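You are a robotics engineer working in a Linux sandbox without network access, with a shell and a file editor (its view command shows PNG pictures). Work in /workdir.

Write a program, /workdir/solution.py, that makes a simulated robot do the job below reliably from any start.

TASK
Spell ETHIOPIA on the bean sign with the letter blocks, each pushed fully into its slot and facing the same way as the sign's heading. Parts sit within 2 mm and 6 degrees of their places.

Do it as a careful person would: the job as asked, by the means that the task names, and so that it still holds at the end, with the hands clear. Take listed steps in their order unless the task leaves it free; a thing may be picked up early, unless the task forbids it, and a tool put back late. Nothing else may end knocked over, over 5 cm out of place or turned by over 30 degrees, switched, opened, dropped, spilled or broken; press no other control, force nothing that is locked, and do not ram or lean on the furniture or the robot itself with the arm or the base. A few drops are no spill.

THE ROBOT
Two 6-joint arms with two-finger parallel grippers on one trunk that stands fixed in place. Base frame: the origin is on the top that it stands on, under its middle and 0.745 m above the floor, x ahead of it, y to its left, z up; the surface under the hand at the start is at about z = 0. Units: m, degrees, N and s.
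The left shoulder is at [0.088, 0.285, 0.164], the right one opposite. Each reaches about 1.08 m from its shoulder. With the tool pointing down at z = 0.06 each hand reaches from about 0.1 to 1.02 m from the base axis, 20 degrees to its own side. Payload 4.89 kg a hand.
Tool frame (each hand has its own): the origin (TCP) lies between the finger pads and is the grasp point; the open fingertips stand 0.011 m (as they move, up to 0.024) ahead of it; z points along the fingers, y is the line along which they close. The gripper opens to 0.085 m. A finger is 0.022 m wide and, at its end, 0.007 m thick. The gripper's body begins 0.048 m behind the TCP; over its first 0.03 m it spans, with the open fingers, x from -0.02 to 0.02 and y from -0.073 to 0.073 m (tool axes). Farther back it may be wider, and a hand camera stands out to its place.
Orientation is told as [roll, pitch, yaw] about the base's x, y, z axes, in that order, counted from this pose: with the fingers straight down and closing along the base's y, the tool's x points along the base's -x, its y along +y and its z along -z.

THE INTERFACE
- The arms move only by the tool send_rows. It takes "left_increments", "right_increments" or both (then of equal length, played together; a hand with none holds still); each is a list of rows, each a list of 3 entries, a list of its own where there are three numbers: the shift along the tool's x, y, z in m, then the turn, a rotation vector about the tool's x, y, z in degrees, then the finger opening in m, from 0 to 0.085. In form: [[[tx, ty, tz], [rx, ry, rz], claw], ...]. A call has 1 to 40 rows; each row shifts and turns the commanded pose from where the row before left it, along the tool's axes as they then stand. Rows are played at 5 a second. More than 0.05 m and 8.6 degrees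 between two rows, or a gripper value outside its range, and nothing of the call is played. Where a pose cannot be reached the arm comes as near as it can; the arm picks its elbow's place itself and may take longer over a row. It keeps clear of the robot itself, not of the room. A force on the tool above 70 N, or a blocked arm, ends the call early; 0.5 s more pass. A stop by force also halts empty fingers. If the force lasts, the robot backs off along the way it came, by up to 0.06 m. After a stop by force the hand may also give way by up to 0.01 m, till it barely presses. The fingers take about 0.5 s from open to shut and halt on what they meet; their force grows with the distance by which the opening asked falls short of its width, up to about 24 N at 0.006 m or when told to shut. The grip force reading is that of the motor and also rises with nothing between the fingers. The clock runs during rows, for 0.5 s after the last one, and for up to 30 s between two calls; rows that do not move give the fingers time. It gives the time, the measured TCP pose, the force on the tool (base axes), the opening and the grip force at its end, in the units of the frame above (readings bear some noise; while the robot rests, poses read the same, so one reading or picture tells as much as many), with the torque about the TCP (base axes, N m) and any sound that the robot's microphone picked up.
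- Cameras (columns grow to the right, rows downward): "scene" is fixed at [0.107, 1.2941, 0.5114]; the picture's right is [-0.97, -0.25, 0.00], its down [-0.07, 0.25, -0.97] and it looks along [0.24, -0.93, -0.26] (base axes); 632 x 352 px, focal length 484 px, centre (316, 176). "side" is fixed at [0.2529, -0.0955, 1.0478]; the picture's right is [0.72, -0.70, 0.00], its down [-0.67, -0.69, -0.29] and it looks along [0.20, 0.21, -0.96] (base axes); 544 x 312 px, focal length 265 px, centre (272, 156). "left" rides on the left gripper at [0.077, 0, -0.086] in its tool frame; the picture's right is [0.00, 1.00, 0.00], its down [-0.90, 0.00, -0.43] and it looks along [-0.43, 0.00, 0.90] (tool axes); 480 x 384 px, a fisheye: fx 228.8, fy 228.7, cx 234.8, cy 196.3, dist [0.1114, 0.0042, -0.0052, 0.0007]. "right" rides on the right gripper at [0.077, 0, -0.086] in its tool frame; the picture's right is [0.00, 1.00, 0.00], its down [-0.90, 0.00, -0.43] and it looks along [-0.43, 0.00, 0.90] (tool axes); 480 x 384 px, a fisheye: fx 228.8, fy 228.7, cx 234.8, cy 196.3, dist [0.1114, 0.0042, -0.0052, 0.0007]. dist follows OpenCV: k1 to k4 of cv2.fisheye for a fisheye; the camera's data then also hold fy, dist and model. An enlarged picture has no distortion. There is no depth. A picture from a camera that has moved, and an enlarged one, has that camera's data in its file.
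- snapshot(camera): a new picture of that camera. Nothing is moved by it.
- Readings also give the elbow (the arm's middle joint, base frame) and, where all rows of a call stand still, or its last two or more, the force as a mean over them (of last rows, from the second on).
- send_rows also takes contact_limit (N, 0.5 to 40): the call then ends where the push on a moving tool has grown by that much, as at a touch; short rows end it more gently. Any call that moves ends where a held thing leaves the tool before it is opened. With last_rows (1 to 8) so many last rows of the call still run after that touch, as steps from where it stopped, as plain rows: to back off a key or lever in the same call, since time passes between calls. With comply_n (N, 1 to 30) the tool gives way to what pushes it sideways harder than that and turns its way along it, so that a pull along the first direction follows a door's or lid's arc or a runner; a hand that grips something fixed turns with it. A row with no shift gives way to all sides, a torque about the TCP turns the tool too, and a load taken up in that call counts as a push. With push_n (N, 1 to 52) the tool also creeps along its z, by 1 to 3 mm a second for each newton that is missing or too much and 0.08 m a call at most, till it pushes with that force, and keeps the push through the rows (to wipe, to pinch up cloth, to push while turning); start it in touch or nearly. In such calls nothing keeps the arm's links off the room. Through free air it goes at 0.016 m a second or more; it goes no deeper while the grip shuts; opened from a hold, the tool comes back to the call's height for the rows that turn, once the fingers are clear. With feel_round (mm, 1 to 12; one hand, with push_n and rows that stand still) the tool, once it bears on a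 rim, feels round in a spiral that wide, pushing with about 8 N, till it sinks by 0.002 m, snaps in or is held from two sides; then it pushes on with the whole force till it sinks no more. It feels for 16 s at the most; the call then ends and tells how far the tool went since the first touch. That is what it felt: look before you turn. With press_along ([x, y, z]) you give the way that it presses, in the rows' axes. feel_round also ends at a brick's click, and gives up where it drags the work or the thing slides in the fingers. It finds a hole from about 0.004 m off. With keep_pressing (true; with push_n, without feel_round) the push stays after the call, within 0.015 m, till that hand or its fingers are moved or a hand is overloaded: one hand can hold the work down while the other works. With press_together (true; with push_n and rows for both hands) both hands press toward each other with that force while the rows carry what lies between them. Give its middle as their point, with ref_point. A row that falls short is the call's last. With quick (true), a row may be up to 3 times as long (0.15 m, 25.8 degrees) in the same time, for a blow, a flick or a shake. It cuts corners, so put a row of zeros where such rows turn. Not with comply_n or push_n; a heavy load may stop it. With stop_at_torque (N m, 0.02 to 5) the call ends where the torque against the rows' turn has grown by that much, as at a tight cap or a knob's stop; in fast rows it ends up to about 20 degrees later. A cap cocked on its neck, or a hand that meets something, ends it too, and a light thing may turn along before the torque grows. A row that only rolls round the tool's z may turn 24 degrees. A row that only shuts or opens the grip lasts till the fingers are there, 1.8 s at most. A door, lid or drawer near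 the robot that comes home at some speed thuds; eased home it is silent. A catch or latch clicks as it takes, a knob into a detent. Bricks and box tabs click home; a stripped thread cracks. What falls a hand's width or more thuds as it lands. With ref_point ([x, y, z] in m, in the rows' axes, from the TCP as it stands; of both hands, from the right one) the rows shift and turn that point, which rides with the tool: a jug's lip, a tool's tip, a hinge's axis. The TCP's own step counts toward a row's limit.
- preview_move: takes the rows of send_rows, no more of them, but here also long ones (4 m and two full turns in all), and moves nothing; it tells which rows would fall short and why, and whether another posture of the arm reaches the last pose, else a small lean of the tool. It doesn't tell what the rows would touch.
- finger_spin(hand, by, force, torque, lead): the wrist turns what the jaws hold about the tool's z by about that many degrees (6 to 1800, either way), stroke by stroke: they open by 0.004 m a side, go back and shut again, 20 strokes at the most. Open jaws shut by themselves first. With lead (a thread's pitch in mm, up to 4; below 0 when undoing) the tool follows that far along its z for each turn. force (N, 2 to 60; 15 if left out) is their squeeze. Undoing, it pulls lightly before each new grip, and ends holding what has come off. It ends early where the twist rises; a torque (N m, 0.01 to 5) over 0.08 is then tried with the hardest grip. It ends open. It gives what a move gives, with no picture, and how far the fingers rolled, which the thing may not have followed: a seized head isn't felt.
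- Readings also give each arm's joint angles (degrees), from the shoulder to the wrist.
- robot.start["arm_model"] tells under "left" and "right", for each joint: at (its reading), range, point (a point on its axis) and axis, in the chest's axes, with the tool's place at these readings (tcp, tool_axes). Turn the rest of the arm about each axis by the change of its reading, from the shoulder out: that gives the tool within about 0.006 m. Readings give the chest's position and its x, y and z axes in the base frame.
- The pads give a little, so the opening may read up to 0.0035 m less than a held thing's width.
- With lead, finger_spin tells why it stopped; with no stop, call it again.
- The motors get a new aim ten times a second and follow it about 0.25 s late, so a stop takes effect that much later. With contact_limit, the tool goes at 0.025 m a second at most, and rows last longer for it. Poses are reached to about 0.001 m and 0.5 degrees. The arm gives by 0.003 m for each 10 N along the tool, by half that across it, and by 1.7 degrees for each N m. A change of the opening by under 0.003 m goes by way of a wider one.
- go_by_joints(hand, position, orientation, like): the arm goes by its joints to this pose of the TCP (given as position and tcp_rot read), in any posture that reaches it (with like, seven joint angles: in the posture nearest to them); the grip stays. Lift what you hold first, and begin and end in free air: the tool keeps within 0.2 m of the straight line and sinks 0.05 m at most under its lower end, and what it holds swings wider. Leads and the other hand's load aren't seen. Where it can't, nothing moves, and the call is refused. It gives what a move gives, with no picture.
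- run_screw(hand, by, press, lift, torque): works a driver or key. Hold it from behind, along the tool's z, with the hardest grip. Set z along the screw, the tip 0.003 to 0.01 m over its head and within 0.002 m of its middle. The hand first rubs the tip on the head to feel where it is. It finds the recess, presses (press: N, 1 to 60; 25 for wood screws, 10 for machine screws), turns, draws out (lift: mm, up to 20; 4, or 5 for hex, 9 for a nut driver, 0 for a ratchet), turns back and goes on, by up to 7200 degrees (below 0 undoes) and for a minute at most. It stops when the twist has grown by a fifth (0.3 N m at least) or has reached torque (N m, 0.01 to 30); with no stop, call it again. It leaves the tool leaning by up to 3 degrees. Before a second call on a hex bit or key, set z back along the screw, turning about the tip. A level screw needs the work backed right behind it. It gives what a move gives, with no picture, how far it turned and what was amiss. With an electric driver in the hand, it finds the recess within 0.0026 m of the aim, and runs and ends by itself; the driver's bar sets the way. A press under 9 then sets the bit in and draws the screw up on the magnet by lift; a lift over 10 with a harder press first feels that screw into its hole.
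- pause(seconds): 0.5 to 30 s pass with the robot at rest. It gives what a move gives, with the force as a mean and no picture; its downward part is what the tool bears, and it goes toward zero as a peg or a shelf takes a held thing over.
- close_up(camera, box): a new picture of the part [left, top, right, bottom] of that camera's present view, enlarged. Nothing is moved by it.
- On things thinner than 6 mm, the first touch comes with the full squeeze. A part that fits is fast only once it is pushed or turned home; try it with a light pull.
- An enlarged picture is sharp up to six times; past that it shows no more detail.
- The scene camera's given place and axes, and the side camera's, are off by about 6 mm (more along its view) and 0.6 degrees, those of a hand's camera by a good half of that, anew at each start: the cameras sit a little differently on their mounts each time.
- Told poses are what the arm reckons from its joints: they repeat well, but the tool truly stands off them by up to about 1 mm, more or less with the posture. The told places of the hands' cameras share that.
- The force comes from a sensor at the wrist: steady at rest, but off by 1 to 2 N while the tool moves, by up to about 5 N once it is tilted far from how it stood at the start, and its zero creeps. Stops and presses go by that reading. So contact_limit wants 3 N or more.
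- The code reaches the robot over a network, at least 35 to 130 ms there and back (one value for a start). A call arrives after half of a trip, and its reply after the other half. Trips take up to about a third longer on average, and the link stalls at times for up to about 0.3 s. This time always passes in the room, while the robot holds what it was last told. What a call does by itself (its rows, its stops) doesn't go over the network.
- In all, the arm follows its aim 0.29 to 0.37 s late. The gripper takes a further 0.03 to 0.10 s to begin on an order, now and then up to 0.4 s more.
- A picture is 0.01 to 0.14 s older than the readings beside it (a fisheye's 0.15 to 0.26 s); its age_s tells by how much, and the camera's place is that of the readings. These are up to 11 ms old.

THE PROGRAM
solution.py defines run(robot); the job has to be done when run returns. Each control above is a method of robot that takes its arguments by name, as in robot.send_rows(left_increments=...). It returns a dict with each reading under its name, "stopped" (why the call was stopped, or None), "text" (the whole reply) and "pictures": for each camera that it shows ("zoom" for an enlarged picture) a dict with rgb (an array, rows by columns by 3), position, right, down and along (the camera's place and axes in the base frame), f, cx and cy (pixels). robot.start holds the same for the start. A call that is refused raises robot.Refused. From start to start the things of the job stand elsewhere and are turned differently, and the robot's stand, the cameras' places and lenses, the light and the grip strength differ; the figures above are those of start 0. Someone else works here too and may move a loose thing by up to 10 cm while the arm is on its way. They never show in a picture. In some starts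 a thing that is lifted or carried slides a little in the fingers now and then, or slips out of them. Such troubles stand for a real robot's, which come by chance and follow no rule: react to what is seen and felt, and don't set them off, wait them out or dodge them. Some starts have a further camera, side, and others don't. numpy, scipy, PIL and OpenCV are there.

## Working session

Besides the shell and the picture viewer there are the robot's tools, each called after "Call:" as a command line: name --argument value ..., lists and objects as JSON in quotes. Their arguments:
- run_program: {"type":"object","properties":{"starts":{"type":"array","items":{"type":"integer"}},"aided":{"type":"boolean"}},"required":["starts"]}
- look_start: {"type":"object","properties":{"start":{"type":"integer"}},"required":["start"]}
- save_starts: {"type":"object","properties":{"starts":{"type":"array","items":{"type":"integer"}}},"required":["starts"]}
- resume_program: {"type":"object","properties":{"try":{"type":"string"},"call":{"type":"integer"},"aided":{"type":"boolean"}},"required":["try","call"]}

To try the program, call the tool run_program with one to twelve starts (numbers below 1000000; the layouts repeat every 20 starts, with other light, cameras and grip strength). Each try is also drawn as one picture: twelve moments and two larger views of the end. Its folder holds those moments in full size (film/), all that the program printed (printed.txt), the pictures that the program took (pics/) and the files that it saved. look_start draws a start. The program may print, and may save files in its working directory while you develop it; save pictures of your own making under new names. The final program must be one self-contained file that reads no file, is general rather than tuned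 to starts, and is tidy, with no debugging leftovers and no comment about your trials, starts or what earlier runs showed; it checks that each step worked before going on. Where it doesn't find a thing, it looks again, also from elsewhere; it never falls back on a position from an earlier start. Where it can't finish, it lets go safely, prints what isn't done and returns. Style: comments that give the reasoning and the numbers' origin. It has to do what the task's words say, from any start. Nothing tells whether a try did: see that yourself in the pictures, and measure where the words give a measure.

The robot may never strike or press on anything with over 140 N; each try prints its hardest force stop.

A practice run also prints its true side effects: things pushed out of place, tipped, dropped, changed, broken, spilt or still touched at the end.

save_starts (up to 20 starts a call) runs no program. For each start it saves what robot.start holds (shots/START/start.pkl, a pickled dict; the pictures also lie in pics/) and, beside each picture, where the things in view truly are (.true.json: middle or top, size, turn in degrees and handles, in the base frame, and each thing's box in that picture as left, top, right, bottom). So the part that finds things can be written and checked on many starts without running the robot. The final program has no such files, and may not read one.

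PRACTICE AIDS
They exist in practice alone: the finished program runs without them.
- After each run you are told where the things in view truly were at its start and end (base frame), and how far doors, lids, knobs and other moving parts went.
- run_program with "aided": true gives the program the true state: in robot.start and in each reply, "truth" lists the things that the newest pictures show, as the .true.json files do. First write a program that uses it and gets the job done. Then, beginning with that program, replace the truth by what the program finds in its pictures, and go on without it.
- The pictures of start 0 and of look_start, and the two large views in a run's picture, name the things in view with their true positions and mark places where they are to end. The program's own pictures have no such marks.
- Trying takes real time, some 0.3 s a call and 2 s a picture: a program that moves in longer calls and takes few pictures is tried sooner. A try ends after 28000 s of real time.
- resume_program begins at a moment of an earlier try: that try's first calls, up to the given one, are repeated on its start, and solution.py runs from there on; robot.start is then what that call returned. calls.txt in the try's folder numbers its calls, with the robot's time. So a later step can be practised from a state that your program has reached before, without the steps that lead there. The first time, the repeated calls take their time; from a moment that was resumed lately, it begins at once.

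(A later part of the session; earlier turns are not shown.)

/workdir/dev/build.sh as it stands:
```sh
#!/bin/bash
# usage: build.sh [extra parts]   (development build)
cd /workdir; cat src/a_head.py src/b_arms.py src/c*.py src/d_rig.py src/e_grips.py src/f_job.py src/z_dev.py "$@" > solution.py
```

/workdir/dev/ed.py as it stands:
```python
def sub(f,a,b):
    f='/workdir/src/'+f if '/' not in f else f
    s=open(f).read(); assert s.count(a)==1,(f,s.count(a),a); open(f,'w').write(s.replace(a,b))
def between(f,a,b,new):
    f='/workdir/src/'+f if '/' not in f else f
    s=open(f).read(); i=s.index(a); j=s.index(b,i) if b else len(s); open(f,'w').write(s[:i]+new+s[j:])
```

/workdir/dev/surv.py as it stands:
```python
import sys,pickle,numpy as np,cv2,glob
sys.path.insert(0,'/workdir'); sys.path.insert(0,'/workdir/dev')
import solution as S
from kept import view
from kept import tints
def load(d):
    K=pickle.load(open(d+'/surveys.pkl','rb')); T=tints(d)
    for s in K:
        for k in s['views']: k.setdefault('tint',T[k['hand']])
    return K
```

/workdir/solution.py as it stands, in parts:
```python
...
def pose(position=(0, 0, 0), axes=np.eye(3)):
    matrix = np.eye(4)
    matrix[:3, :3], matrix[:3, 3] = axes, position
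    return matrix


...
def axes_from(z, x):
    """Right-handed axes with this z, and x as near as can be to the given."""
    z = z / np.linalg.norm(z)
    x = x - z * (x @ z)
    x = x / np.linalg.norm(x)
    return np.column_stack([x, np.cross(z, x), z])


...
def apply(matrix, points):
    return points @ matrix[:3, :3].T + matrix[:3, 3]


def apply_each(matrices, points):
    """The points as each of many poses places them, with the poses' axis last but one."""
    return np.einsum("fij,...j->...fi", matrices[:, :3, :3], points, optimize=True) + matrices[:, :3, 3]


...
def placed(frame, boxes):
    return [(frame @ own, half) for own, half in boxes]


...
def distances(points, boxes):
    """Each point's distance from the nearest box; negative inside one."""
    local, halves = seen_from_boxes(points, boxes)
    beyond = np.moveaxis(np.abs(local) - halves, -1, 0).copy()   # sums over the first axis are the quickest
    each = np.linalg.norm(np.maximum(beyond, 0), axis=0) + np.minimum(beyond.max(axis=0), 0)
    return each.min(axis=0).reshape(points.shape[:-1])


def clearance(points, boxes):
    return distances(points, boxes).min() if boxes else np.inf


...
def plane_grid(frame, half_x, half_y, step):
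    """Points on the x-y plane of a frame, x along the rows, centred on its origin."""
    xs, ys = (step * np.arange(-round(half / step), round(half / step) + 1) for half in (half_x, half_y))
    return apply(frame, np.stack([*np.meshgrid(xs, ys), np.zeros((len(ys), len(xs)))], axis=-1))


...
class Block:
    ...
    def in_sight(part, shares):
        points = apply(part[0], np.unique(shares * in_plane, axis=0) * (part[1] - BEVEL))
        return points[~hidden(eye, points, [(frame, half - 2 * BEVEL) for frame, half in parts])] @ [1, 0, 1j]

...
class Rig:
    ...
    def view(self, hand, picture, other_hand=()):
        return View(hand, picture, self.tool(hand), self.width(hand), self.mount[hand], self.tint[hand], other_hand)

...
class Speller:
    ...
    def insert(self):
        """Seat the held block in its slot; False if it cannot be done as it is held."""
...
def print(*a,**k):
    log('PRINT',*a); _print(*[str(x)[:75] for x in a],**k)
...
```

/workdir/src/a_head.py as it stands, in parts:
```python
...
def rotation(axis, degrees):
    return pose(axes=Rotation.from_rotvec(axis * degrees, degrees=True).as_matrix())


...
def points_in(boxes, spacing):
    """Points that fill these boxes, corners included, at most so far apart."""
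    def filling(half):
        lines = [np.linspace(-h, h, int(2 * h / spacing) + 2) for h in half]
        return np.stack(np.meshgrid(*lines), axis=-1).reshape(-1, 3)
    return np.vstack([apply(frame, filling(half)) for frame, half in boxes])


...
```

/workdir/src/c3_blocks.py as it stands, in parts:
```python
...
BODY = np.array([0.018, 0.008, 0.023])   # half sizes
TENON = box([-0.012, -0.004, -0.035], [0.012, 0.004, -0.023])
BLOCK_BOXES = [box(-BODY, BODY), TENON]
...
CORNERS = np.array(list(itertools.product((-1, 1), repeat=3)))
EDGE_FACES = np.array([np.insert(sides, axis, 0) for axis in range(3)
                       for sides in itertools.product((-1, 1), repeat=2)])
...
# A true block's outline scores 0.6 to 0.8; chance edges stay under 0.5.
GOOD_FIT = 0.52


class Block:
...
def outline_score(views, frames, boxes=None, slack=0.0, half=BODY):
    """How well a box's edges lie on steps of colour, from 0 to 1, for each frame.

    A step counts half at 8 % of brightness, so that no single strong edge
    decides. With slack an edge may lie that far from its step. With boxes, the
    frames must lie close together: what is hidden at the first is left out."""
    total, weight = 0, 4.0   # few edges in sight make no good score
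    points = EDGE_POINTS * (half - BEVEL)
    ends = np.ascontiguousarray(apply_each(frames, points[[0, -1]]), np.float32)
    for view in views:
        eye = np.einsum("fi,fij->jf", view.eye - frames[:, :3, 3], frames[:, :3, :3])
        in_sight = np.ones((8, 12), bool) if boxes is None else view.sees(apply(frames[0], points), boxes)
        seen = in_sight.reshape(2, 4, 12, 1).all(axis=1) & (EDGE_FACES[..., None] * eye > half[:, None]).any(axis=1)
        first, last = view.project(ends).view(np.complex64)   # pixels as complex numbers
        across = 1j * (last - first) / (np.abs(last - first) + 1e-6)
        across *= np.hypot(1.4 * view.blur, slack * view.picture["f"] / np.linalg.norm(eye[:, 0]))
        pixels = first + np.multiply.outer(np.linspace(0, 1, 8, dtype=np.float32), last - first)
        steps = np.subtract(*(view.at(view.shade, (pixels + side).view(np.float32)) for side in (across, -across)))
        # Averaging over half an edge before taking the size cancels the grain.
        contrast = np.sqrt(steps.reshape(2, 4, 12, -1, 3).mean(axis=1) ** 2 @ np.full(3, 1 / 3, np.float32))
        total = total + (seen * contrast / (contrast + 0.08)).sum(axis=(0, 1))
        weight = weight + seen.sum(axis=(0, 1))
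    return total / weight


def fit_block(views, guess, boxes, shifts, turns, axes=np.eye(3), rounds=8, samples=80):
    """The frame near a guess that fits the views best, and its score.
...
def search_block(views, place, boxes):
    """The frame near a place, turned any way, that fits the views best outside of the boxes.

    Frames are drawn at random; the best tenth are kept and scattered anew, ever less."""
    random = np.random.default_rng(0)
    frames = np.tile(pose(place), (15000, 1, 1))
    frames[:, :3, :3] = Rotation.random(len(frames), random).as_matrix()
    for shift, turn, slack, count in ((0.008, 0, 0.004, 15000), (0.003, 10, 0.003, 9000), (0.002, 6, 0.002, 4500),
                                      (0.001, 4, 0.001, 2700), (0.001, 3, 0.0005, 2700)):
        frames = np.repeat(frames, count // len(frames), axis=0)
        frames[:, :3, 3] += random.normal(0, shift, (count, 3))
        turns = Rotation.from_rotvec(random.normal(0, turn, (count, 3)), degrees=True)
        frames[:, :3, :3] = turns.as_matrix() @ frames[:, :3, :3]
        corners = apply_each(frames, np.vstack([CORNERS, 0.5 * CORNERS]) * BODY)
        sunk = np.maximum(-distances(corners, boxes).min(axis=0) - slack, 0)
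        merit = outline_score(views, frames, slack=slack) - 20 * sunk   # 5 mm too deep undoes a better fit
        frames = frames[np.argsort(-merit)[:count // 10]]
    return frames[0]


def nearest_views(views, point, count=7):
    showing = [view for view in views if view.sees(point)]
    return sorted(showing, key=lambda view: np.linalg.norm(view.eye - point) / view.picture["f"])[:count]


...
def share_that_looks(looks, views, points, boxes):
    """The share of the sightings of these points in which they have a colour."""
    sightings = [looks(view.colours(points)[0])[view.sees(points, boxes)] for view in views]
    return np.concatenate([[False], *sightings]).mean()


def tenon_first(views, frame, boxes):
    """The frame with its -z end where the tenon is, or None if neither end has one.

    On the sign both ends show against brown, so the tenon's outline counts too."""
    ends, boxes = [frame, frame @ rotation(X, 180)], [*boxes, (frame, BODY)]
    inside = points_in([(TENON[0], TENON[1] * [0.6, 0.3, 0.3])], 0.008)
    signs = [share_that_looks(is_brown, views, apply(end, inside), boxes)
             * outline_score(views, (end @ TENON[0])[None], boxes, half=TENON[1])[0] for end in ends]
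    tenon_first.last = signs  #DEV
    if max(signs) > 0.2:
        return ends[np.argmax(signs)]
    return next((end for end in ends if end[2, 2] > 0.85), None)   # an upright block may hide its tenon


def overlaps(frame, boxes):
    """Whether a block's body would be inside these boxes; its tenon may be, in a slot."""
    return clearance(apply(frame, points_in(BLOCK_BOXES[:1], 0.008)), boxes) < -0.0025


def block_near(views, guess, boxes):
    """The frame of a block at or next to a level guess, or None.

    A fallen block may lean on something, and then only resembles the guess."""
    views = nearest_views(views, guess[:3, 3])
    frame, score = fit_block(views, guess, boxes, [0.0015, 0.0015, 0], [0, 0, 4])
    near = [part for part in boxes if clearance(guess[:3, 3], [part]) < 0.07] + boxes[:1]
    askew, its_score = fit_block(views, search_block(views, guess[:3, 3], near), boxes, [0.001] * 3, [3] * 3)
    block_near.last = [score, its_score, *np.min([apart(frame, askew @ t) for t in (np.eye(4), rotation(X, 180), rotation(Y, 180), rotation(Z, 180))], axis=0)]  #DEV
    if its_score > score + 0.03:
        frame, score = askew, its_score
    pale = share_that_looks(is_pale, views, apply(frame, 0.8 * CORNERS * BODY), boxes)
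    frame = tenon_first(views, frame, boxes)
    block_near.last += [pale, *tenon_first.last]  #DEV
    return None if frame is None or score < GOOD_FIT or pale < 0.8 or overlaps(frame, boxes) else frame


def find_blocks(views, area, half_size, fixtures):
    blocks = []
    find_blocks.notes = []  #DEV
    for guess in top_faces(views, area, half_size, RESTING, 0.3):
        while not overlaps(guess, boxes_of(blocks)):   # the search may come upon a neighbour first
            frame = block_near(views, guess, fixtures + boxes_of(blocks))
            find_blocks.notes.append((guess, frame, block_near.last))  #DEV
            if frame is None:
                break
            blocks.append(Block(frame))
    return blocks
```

View /tmp/m.png

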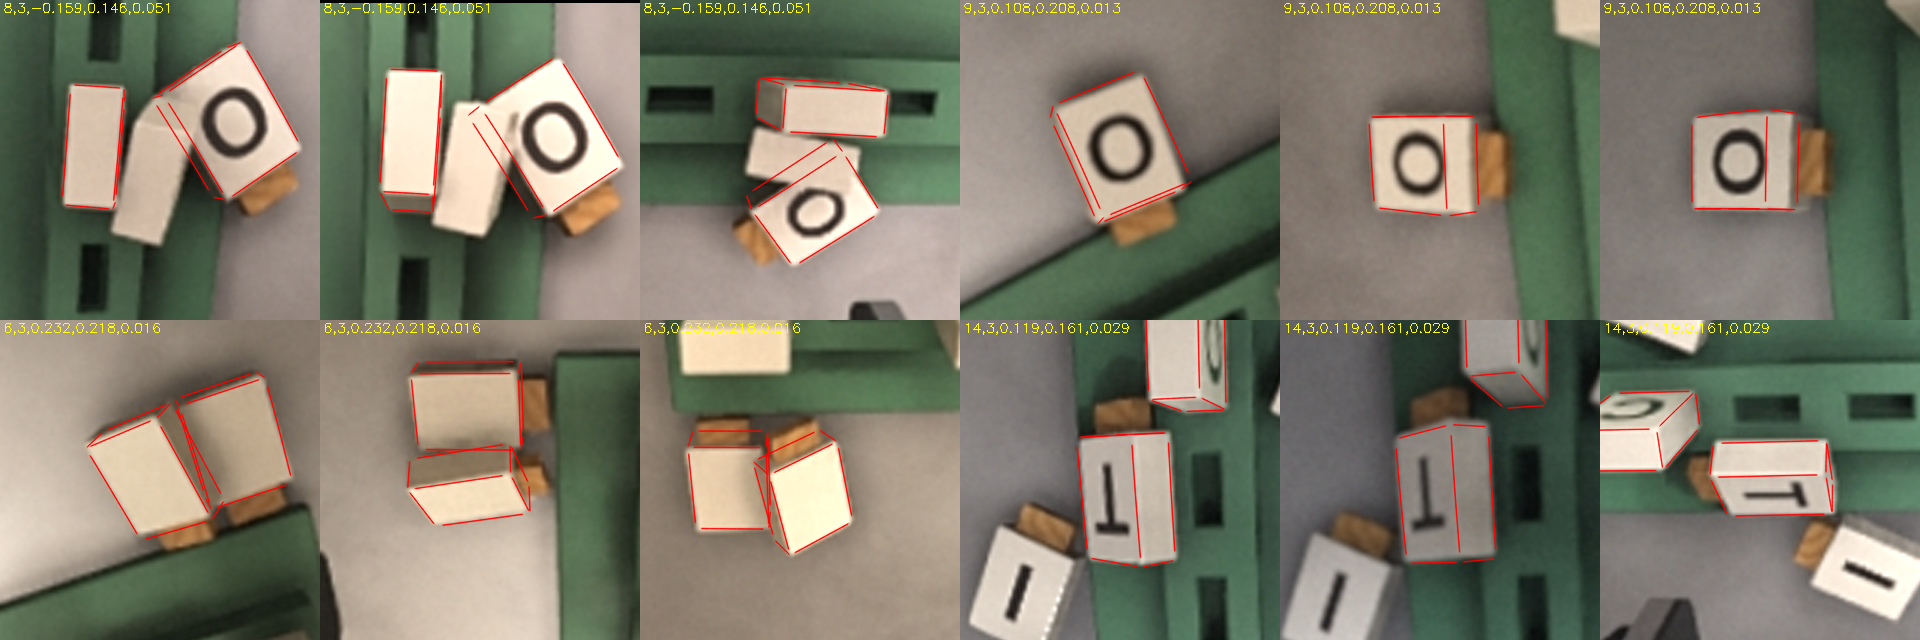

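```bash
cd /workdir && python - <<'EOF'
import sys; sys.path.insert(0,'dev')
from ed import *
sub('c3_blocks.py','''        corners = apply_each(frames, np.vstack([CORNERS, 0.5 * CORNERS]) * BODY)
        sunk = np.maximum(-distances(corners, boxes).min(axis=0) - slack, 0)
        merit = outline_score(views, frames, slack=slack) - 20 * sunk   # 5 mm too deep undoes a better fit
''','''        sunk = (BODY[1] - distances(apply_each(frames, cores), boxes)).max(axis=0) - slack
        merit = outline_score(views, frames, slack=slack) - 40 * np.maximum(sunk, 0)   # 0.2 for 5 mm
''')
sub('c3_blocks.py','''    frames = np.tile(pose(place), (15000, 1, 1))
''','''    cores = plane_grid(pose(axes=axes_from(Y, X)), 0.01, 0.01, 0.01).reshape(-1, 3) * [1, 1, 1.5]   # of spheres that fill the body
    frames = np.tile(pose(place), (15000, 1, 1))
''')
sub('c3_blocks.py','''        seen = in_sight.reshape(2, 4, 12, 1).all(axis=1) & (EDGE_FACES[..., None] * eye > half[:, None]).any(axis=1)
''','''        # An edge between two faces in sight is often faint, and a letter's stroke could pass for it.
        faces = (EDGE_FACES[..., None] * eye > half[:, None]).sum(axis=1)
        seen = in_sight.reshape(2, 4, 12, 1).all(axis=1) * np.float32([0, 1, INNER])[faces]
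''')
sub('c3_blocks.py','GOOD_FIT = 0.52\n','GOOD_FIT = 0.52\nimport os; INNER = float(os.environ.get("INNER", 0.5))  #DEV\n')
EOF
dev/build.sh; cat > /tmp/t_search2.py <<'EOF'
import sys,time; sys.path.insert(0,'/workdir/dev')
from surv import *
from solution import *
from multiprocessing import Pool
def one(a):
    d,i=a; s=load(d)[i]; vs=[view(k) for k in s['views']]; fx=S.placed(s['stand'],S.FIXTURES); out=[]
    fr=[f for f in L[d,i][0] if any(np.linalg.norm(apply(f,-0.006*Z)-t['centre'])<0.002 and abs(np.degrees(np.arccos(np.clip(f[2,2],-1,1)))-t['tilt'])<4 for t in s['truth'])]; seen=[]
    bx=fx+[p for f in fr for p in placed(f,BLOCK_BOXES)]
    for t in s['truth']:
        if 'letter' not in t['name']: continue
        c=np.array(t['centre'])
        if any(np.linalg.norm(c-x)<0.003 for x in seen): continue
        seen.append(c)
        if any(np.linalg.norm(apply(f,-0.006*Z)-c)<0.002 for f in fr): continue
        if FIRST.get((d,t['name'],tuple((c/0.004).round()),i//3))!=i: continue
        row=[]
        for S.INNER in (1,0.5,0.25):
          es=[]
          for rep in range(2):
            seed=c+np.random.default_rng(rep).normal(0,0.005,3); nv=nearest_views(vs,seed)
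            f=search_block(nv,seed,[p for p in bx if clearance(seed,[p])<0.07]+bx[:1]); f,sc=fit_block(nv,f,bx,[0.001]*3,[3]*3)
            es.append(1000*min(np.linalg.norm(apply(f,k*0.006*Z)-c) for k in (-1,1)))
          row.append((*es,sc))
        out.append((d[-7:],i,t['name'][7],t['tilt'],np.array(row)))
    return out
L=pickle.load(open('/tmp/level.pkl','rb')); FIRST={}
for (d,i) in L:
    for t in load(d)[i]['truth']: FIRST.setdefault((d,t['name'],tuple((np.array(t['centre'])/0.004).round()),i//3),i)
res=[r for o in Pool(2).map(one,list(L),1) for r in o]
np.set_printoptions(precision=2,suppress=True,linewidth=170)
for r in res:
    if r[4][:,:2].max()>2.2: print(*r[:4],*r[4])
E=np.array([r[4] for r in res]); print(len(res),(E[:,:,:2]>2.2).sum((0,2)),np.median(E[:,:,:2],(0,2)),E[:,:,2].min(0))
EOF
OMP_NUM_THREADS=1 timeout 560 python /tmp/t_search2.py
```

```text
start14 1 t 90 [2.71 2.47 0.75] [1.48 1.85 0.77] [1.   1.12 0.78]
start14 3 t 90 [1.65 1.47 0.75] [1.7  2.23 0.77] [1.87 1.55 0.79]
start14 6 h 90 [0.53 0.64 0.71] [0.68 0.7  0.71] [0.75 5.8  0.7 ]
start14 6 i 0 [21.36 23.8   0.51] [20.26 22.09  0.58] [22.29 28.05  0.58]
start16 3 e 90 [1.61 0.87 0.74] [0.94 0.34 0.73] [0.58 3.48 0.68]
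_start6 2 e 90 [2.29 2.2  0.65] [2.27 2.32 0.65] [2.47 1.95 0.64]
_start6 3 e 90 [2.48 1.02 0.66] [2.26 2.48 0.65] [2.44 2.62 0.64]
_start8 2 k 13 [1.71 1.61 0.73] [ 1.95 21.12  0.76] [1.67 2.08 0.72]
_start8 3 k 13 [1.07 1.15 0.74] [ 1.59 21.14  0.76] [21.29  1.21  0.74]
_start8 6 k 13 [1.44 1.11 0.74] [0.83 1.8  0.75] [2.44 0.99 0.75]
_start9 3 o 99 [1.18 6.11 0.7 ] [6.6  6.82 0.7 ] [6.18 6.92 0.69]
_start9 6 o 99 [5.76 6.2  0.71] [5.99 6.51 0.7 ] [7.82 6.08 0.69]
_start9 6 p 63 [1.97 1.47 0.81] [2.28 1.33 0.81] [1.05 1.3  0.81]
51 [10 14 13] [0.88 1.08 1.14] [0.51 0.58 0.58]
```

```bash
cd /workdir && python - <<'EOF'
import sys; sys.path.insert(0,'dev')
from ed import *
sub('c3_blocks.py','''        # An edge between two faces in sight is often faint, and a letter's stroke could pass for it.
        faces = (EDGE_FACES[..., None] * eye > half[:, None]).sum(axis=1)
        seen = in_sight.reshape(2, 4, 12, 1).all(axis=1) * np.float32([0, 1, INNER])[faces]
''','''        seen = in_sight.reshape(2, 4, 12, 1).all(axis=1) & (EDGE_FACES[..., None] * eye > half[:, None]).any(axis=1)
''')
sub('c3_blocks.py','import os; INNER = float(os.environ.get("INNER", 0.5))  #DEV\n','')
sub('c3_blocks.py','''    cores = plane_grid(pose(axes=axes_from(Y, X)), 0.01, 0.01, 0.01).reshape(-1, 3) * [1, 1, 1.5]   # of spheres that fill the body
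''','''    boxes = [part for part in boxes if clearance(place, [part]) < 0.07 + place[2] * (part[1].max() > 0.1)]
    cores = points_in([(pose(), BODY - BODY[1])], 0.016)   # the middles of spheres that fill the body
''')
sub('c3_blocks.py','''    boxes = [part for part in boxes if clearance(place, [part]) < 0.07 + place[2] * (part[1].max() > 0.1)]
''','''    boxes = sorted(boxes, key=lambda part: clearance(place, [part]))[:8]
''')
sub('a_head.py','np.linspace(-h, h, int(2 * h / spacing) + 2)','np.linspace(-h, h, int(np.ceil(2 * h / spacing)) + 1)')
between('c3_blocks.py','def tenon_first(','def overlaps(','''def tenon_first(views, frame, boxes):
    """The frame with its -z end where the tenon is, and how well that shows: 0.6 or more at best.

    On the sign both ends show against brown, so the tenon's outline counts too.
    The frame is None if neither end has a tenon, nor could be hiding it."""
    ends, boxes = [frame, frame @ rotation(X, 180)], [*boxes, (frame, BODY)]
    inside = points_in([(TENON[0], TENON[1] * [0.6, 0.3, 0.3])], 0.008)
    signs = [share_that_looks(is_brown, views, apply(end, inside), boxes)
             * outline_score(views, (end @ TENON[0])[None], boxes, half=TENON[1])[0] for end in ends]
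    if max(signs) > 0.2:
        return ends[np.argmax(signs)], max(signs)
    return next((end for end in ends if end[2, 2] > 0.85), None), 0


''')
between('c3_blocks.py','def block_near(','def find_blocks(','''def block_near(views, guess, boxes):
    """The frame of a block at or next to a level guess, or None.

    A fallen block may lean on something, and then only resembles the guess. A
    free fit gains up to 0.02 on a level one by chance, so it must gain more."""
    views, best, most = nearest_views(views, guess[:3, 3]), None, 0
    trials = [(guess, [0.0015, 0.0015, 0], [0, 0, 4], 0.035), (guess, [0.003] * 3, [8] * 3, 0),
              (search_block(views, guess[:3, 3], boxes), [0.001] * 3, [3] * 3, 0)]
    block_near.last = []  #DEV
    for start, shifts, turns, bonus in trials:
        frame, score = fit_block(views, start, boxes, shifts, turns, rounds=10, samples=160)
        pale = share_that_looks(is_pale, views, apply(frame, 0.8 * CORNERS * BODY), boxes)
        frame, tenon = tenon_first(views, frame, boxes)
        merit = score + 0.15 * tenon + bonus
        block_near.last.append([score, pale, tenon, merit, frame is not None and not overlaps(frame, boxes)])  #DEV
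        if frame is not None and score > GOOD_FIT and pale > 0.75 and merit > most and not overlaps(frame, boxes):
            best, most = frame, merit
    return best


''')
EOF
dev/build.sh; OMP_NUM_THREADS=1 timeout 570 python dev/t_surv.py 'runs/012_*' 0357
```

```text
012_start14 0 12 13.8s 13   
012_start14 3 14 18.9s 17  BAD t(0.119,0.161,0.029) tilt 90 vs 90 err 2 GHOST [0.218, 0.027, 0.036] [0.154, 0.08, 0.036]
012_start14 5 11 16.7s 15 MISS i(-0.021,0.001,0.074) tilt 0 BAD t(0.119,0.161,0.029) tilt 90 vs 90 err 2 
012_start14 7 11 17.5s 15 MISS i(-0.021,0.001,0.074) tilt 0  
012_start16 0 12 16.6s 16   
012_start16 3 13 17.5s 16   GHOST [0.016, 0.08, 0.036]
012_start16 5 13 17.2s 17   GHOST [0.018, 0.08, 0.036]
012_start16 7 13 16.8s 15   GHOST [0.022, 0.078, 0.036]
/012_start3 0 12 20.5s 20   
/012_start3 3 12 19.0s 20   
/012_start3 5 13 24.6s 24   GHOST [0.209, 0.038, 0.036]
/012_start3 7 14 21.5s 21   GHOST [0.209, 0.036, 0.036] [0.026, 0.073, 0.036]
/012_start6 0 12 15.9s 14   
/012_start6 3 13 19.1s 17  BAD e(0.232,0.218,0.016) tilt 90 vs 93 err 2 GHOST [0.214, 0.038, 0.036]
/012_start6 5 13 16.7s 14   GHOST [0.211, 0.038, 0.036]
/012_start6 7 13 19.6s 17   GHOST [0.211, 0.036, 0.036]
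/012_start8 0 12 17.8s 17   
/012_start8 3 12 17.6s 16 MISS i(-0.159,0.146,0.051) tilt 26  GHOST [0.136, 0.08, 0.036]
/012_start8 5 13 20.5s 20 MISS i(-0.159,0.145,0.051) tilt 26  GHOST [0.137, 0.08, 0.036] [-0.008, -0.027, 0.092]
/012_start8 7 12 14.3s 14 MISS i(-0.159,0.145,0.051) tilt 26  GHOST [0.137, 0.079, 0.036]
/012_start9 0 12 16.1s 15   
/012_start9 3 13 26.2s 28  BAD p(-0.078,0.095,0.028) tilt 63 vs 68 err 2 GHOST [-0.125, 0.076, 0.036]
/012_start9 5 13 23.4s 22   GHOST [-0.124, 0.077, 0.036]
/012_start9 7 13 15.7s 14   GHOST [-0.124, 0.075, 0.036]
```

```bash
cd /workdir; wc -l src/*; cat src/c3_blocks.py
```

```text
  134 src/a_head.py
  104 src/b_arms.py
  134 src/c1_view.py
  117 src/c2_sign.py
  240 src/c3_blocks.py
   82 src/c4_letters.py
   64 src/c5_held.py
  214 src/d_rig.py
   77 src/e_grips.py
  540 src/f_job.py
   24 src/z_collect.py
   46 src/z_dev.py
   30 src/z_drop.py
   42 src/z_test.py
 1848 total
# --------------------------------------------------------------------------
# Finding the blocks
# --------------------------------------------------------------------------

# A block's frame: origin in the middle of its cream body, axes as the sign's
# when it is seated. So the letter is on the -y face and the brown tenon on the
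# -z end. The sizes are measured in close-ups.
BODY = np.array([0.018, 0.008, 0.023])   # half sizes
TENON = box([-0.012, -0.004, -0.035], [0.012, 0.004, -0.023])
BLOCK_BOXES = [box(-BODY, BODY), TENON]
BLOCK_POINTS = points_in(BLOCK_BOXES, 0.006)
BEVEL = 0.0003                           # rounded edges look this much smaller

# How a level block rests: which of its axes is upright, and its top's height.
# Flat, on edge or on its tenon, it may be on the table, the board, the rack or
# the sign; or it stands in a slot of either, or lies flat on a seated letter.
RESTING = [(upright, ground + height) for upright, height in ((1, 0.016), (0, 0.036), (2, 0.058))
           for ground in (0, 0.012, 0.028, SIGN_TOP)] + [(2, 0.074), (2, 0.103), (1, 0.119)]

# A cube's corners, and its twelve edges: the two faces that meet in each, and points along it.
CORNERS = np.array(list(itertools.product((-1, 1), repeat=3)))
EDGE_FACES = np.array([np.insert(sides, axis, 0) for axis in range(3)
                       for sides in itertools.product((-1, 1), repeat=2)])
EDGE_POINTS = EDGE_FACES + (EDGE_FACES == 0) * np.linspace(-0.85, 0.85, 8)[:, None, None]

# A true block's outline scores 0.6 to 0.8; chance edges stay under 0.5.
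GOOD_FIT = 0.52


class Block:
    """A letter block. Till its letter is read, the frame may face either way."""

    def __init__(self, frame):
        self.frame, self.letter = frame, None
        self.blank = False   # whether the +y face has been seen to be bare

    @property
    def middle(self):
        return self.frame[:3, 3]


def boxes_of(blocks):
    return [part for block in blocks for part in placed(block.frame, BLOCK_BOXES)]


def outline_score(views, frames, boxes=None, slack=0.0, half=BODY):
    """How well a box's edges lie on steps of colour, from 0 to 1, for each frame.

    A step counts half at 8 % of brightness, so that no single strong edge
    decides. With slack an edge may lie that far from its step. With boxes, the
    frames must lie close together: what is hidden at the first is left out."""
    total, weight = 0, 4.0   # few edges in sight make no good score
    points = EDGE_POINTS * (half - BEVEL)
    ends = np.ascontiguousarray(apply_each(frames, points[[0, -1]]), np.float32)
    for view in views:
        eye = np.einsum("fi,fij->jf", view.eye - frames[:, :3, 3], frames[:, :3, :3])
        in_sight = np.ones((8, 12), bool) if boxes is None else view.sees(apply(frames[0], points), boxes)
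        seen = in_sight.reshape(2, 4, 12, 1).all(axis=1) & (EDGE_FACES[..., None] * eye > half[:, None]).any(axis=1)
        first, last = view.project(ends).view(np.complex64)   # pixels as complex numbers
        across = 1j * (last - first) / (np.abs(last - first) + 1e-6)
        across *= np.hypot(1.4 * view.blur, slack * view.picture["f"] / np.linalg.norm(eye[:, 0]))
        pixels = first + np.multiply.outer(np.linspace(0, 1, 8, dtype=np.float32), last - first)
        steps = np.subtract(*(view.at(view.shade, (pixels + side).view(np.float32)) for side in (across, -across)))
        # Averaging over half an edge before taking the size cancels the grain.
        contrast = np.sqrt(steps.reshape(2, 4, 12, -1, 3).mean(axis=1) ** 2 @ np.full(3, 1 / 3, np.float32))
        total = total + (seen * contrast / (contrast + 0.08)).sum(axis=(0, 1))
        weight = weight + seen.sum(axis=(0, 1))
    return total / weight


def fit_block(views, guess, boxes, shifts, turns, axes=np.eye(3), rounds=8, samples=80):
    """The frame near a guess that fits the views best, and its score.

    The guess may be off by about these shifts and turns, along and about the
    given axes. Each round samples round the best frames of the round before."""
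    random = np.random.default_rng(0)
    spread = np.r_[shifts, np.radians(turns)]
    mean, scatter = np.zeros(6), np.eye(6)

    def frames_at(numbers):
        moves = numbers * spread
        frames = np.tile(guess, (len(moves), 1, 1))
        frames[:, :3, 3] += moves[:, :3] @ axes.T
        frames[:, :3, :3] = Rotation.from_rotvec(moves[:, 3:] @ axes.T).as_matrix() @ guess[:3, :3]
        return frames

    for _ in range(rounds):
        numbers = random.multivariate_normal(mean, scatter, samples)
        numbers[0] = mean
        # A turn moves the edges by about 15 mm a radian.
        slack = 0.4 * np.linalg.norm(np.sqrt(np.diag(scatter)) * spread * np.repeat([1, 0.015], 3))
        # Where the picture leaves a choice, the frame nearest to the guess wins.
        merit = outline_score(views, frames_at(numbers), boxes, slack) - 0.002 * np.sum(numbers ** 2, axis=1)
        best = numbers[np.argsort(-merit)[:samples // 8]]
        scatter = 0.3 * scatter + 0.7 * (best - mean).T @ (best - mean) / len(best)
        mean = best.mean(axis=0)
    fitted = frames_at(mean[None])
    return fitted[0], outline_score(views, fitted, boxes)[0]


def search_block(views, place, boxes):
    """The frame near a place, turned any way, that fits the views best outside of the boxes.

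    Frames are drawn at random; the best tenth are kept and scattered anew, ever less."""
    random = np.random.default_rng(0)
    boxes = sorted(boxes, key=lambda part: clearance(place, [part]))[:8]
    cores = points_in([(pose(), BODY - BODY[1])], 0.016)   # the middles of spheres that fill the body
    frames = np.tile(pose(place), (15000, 1, 1))
    frames[:, :3, :3] = Rotation.random(len(frames), random).as_matrix()
    for shift, turn, slack, count in ((0.008, 0, 0.004, 15000), (0.003, 10, 0.003, 9000), (0.002, 6, 0.002, 4500),
                                      (0.001, 4, 0.001, 2700), (0.001, 3, 0.0005, 2700)):
        frames = np.repeat(frames, count // len(frames), axis=0)
        frames[:, :3, 3] += random.normal(0, shift, (count, 3))
        turns = Rotation.from_rotvec(random.normal(0, turn, (count, 3)), degrees=True)
        frames[:, :3, :3] = turns.as_matrix() @ frames[:, :3, :3]
        sunk = (BODY[1] - distances(apply_each(frames, cores), boxes)).max(axis=0) - slack
        merit = outline_score(views, frames, slack=slack) - 40 * np.maximum(sunk, 0)   # 0.2 for 5 mm
        frames = frames[np.argsort(-merit)[:count // 10]]
    return frames[0]


def nearest_views(views, point, count=7):
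    showing = [view for view in views if view.sees(point)]
    return sorted(showing, key=lambda view: np.linalg.norm(view.eye - point) / view.picture["f"])[:count]


def resting_frame(upright, middle, angle):
    """A block with this axis upright and the longer of the others at this angle."""
    longer = 0 if upright == 2 else 2
    third = 3 - upright - longer
    axes = np.zeros((3, 3))
    axes[:, upright], axes[:, longer] = Z, heading(angle)
    axes[:, third] = np.cross(axes[:, (third + 1) % 3], axes[:, (third + 2) % 3])
    return pose(middle, axes)


def edge_field(views, grid):
    """The views' mean edge direction on a plane, and how often it looks cream or grey.

    Directions are complex numbers with the angle doubled, so that it does not
    matter which side is the brighter. Only edges that truly lie on the plane
    fall together in all views. Near views count most."""
    field, pale, count = 0, 0, 1e-3
    for view in views:
        colours, free = view.colours(grid)
        weight = free * np.exp(-np.sum((grid - view.eye)[..., :2] ** 2, axis=-1) / 0.3 ** 2)
        slope = (cv2.Sobel(colours, -1, 1, 0) + 1j * cv2.Sobel(colours, -1, 0, 1)) / 4
        field = field + weight * (slope ** 2).mean(axis=-1) / ((np.abs(slope) ** 2).mean(axis=-1) + 0.06 ** 2)
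        pale = pale + weight * is_pale(colours)
        count = count + weight
    return field / (count + 0.5), pale / count


def line_kernel(middle, reach):
    """A filter that averages along a line, given in pixels from its centre."""
    points = middle + np.linspace(-0.8, 0.8, 24)[:, None] * reach
    columns, rows = (np.maximum(1 - np.abs(np.arange(-16, 17) - points[:, [axis]]), 0) for axis in (0, 1))
    return np.float32(rows.T @ columns / len(points))


def top_faces(views, area, half_size, resting, least):
    """Guesses at blocks, best first, from pale rectangles at their tops' heights.

    A true top scores 0.5 to 0.85 and chance edges seldom more than 0.4."""
    step, angles, guesses = 0.002, np.arange(0, 180, 7.5), []
    for upright, height in resting:
        grid = np.float32(plane_grid(pose([*area[:2], height]), *half_size, step))
        field, pale = edge_field(views, grid)
        short, long = np.sort(np.delete(BODY, upright)) / step
        scores = []
        for angle in angles:
            along, across = long * heading(angle)[:2], short * heading(angle + 90)[:2]
            aligned = np.float32(np.real(field * np.exp(-2j * np.radians(angle))))
            sides = [cv2.filter2D(polarity * aligned, -1, line_kernel(side * middle, reach))
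                     for polarity, middle, reach in ((1, along, across), (-1, across, along)) for side in (-1, 1)]
            scores.append(np.prod(np.maximum(sides, 0.01), axis=0) ** 0.25)   # all four sides must show
        score, best_angle = np.max(scores, axis=0) * (cv2.blur(pale, (5, 5)) > 0.7), angles[np.argmax(scores, axis=0)]
        for peak in zip(*np.nonzero((score > least) & (score == ndimage.maximum_filter(score, 9)))):
            guesses.append((score[peak], resting_frame(upright, grid[peak] - BODY[upright] * Z, best_angle[peak])))
    return [frame for _, frame in sorted(guesses, key=lambda guess: -guess[0])]


def share_that_looks(looks, views, points, boxes):
    """The share of the sightings of these points in which they have a colour."""
    sightings = [looks(view.colours(points)[0])[view.sees(points, boxes)] for view in views]
    return np.concatenate([[False], *sightings]).mean()


def tenon_first(views, frame, boxes):
    """The frame with its -z end where the tenon is, and how well that shows: 0.6 or more at best.

    On the sign both ends show against brown, so the tenon's outline counts too.
    The frame is None if neither end has a tenon, nor could be hiding it."""
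    ends, boxes = [frame, frame @ rotation(X, 180)], [*boxes, (frame, BODY)]
    inside = points_in([(TENON[0], TENON[1] * [0.6, 0.3, 0.3])], 0.008)
    signs = [share_that_looks(is_brown, views, apply(end, inside), boxes)
             * outline_score(views, (end @ TENON[0])[None], boxes, half=TENON[1])[0] for end in ends]
    if max(signs) > 0.2:
        return ends[np.argmax(signs)], max(signs)
    return next((end for end in ends if end[2, 2] > 0.85), None), 0


def overlaps(frame, boxes):
    """Whether a block's body would be inside these boxes; its tenon may be, in a slot."""
    return clearance(apply(frame, points_in(BLOCK_BOXES[:1], 0.008)), boxes) < -0.0025


def block_near(views, guess, boxes):
    """The frame of a block at or next to a level guess, or None.

    A fallen block may lean on something, and then only resembles the guess. A
    free fit gains up to 0.02 on a level one by chance, so it must gain more."""
    views, best, most = nearest_views(views, guess[:3, 3]), None, 0
    trials = [(guess, [0.0015, 0.0015, 0], [0, 0, 4], 0.035), (guess, [0.003] * 3, [8] * 3, 0),
              (search_block(views, guess[:3, 3], boxes), [0.001] * 3, [3] * 3, 0)]
    block_near.last = []  #DEV
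    for start, shifts, turns, bonus in trials:
        frame, score = fit_block(views, start, boxes, shifts, turns, rounds=10, samples=160)
        pale = share_that_looks(is_pale, views, apply(frame, 0.8 * CORNERS * BODY), boxes)
        frame, tenon = tenon_first(views, frame, boxes)
        merit = score + 0.15 * tenon + bonus
        block_near.last.append([score, pale, tenon, merit, frame is not None and not overlaps(frame, boxes)])  #DEV
        if frame is not None and score > GOOD_FIT and pale > 0.75 and merit > most and not overlaps(frame, boxes):
            best, most = frame, merit
    return best


def find_blocks(views, area, half_size, fixtures):
    blocks = []
    find_blocks.notes = []  #DEV
    for guess in top_faces(views, area, half_size, RESTING, 0.3):
        while not overlaps(guess, boxes_of(blocks)):   # the search may come upon a neighbour first
            frame = block_near(views, guess, fixtures + boxes_of(blocks))
            find_blocks.notes.append((guess, frame, block_near.last))  #DEV
            if frame is None:
                break
            blocks.append(Block(frame))
    return blocks
```

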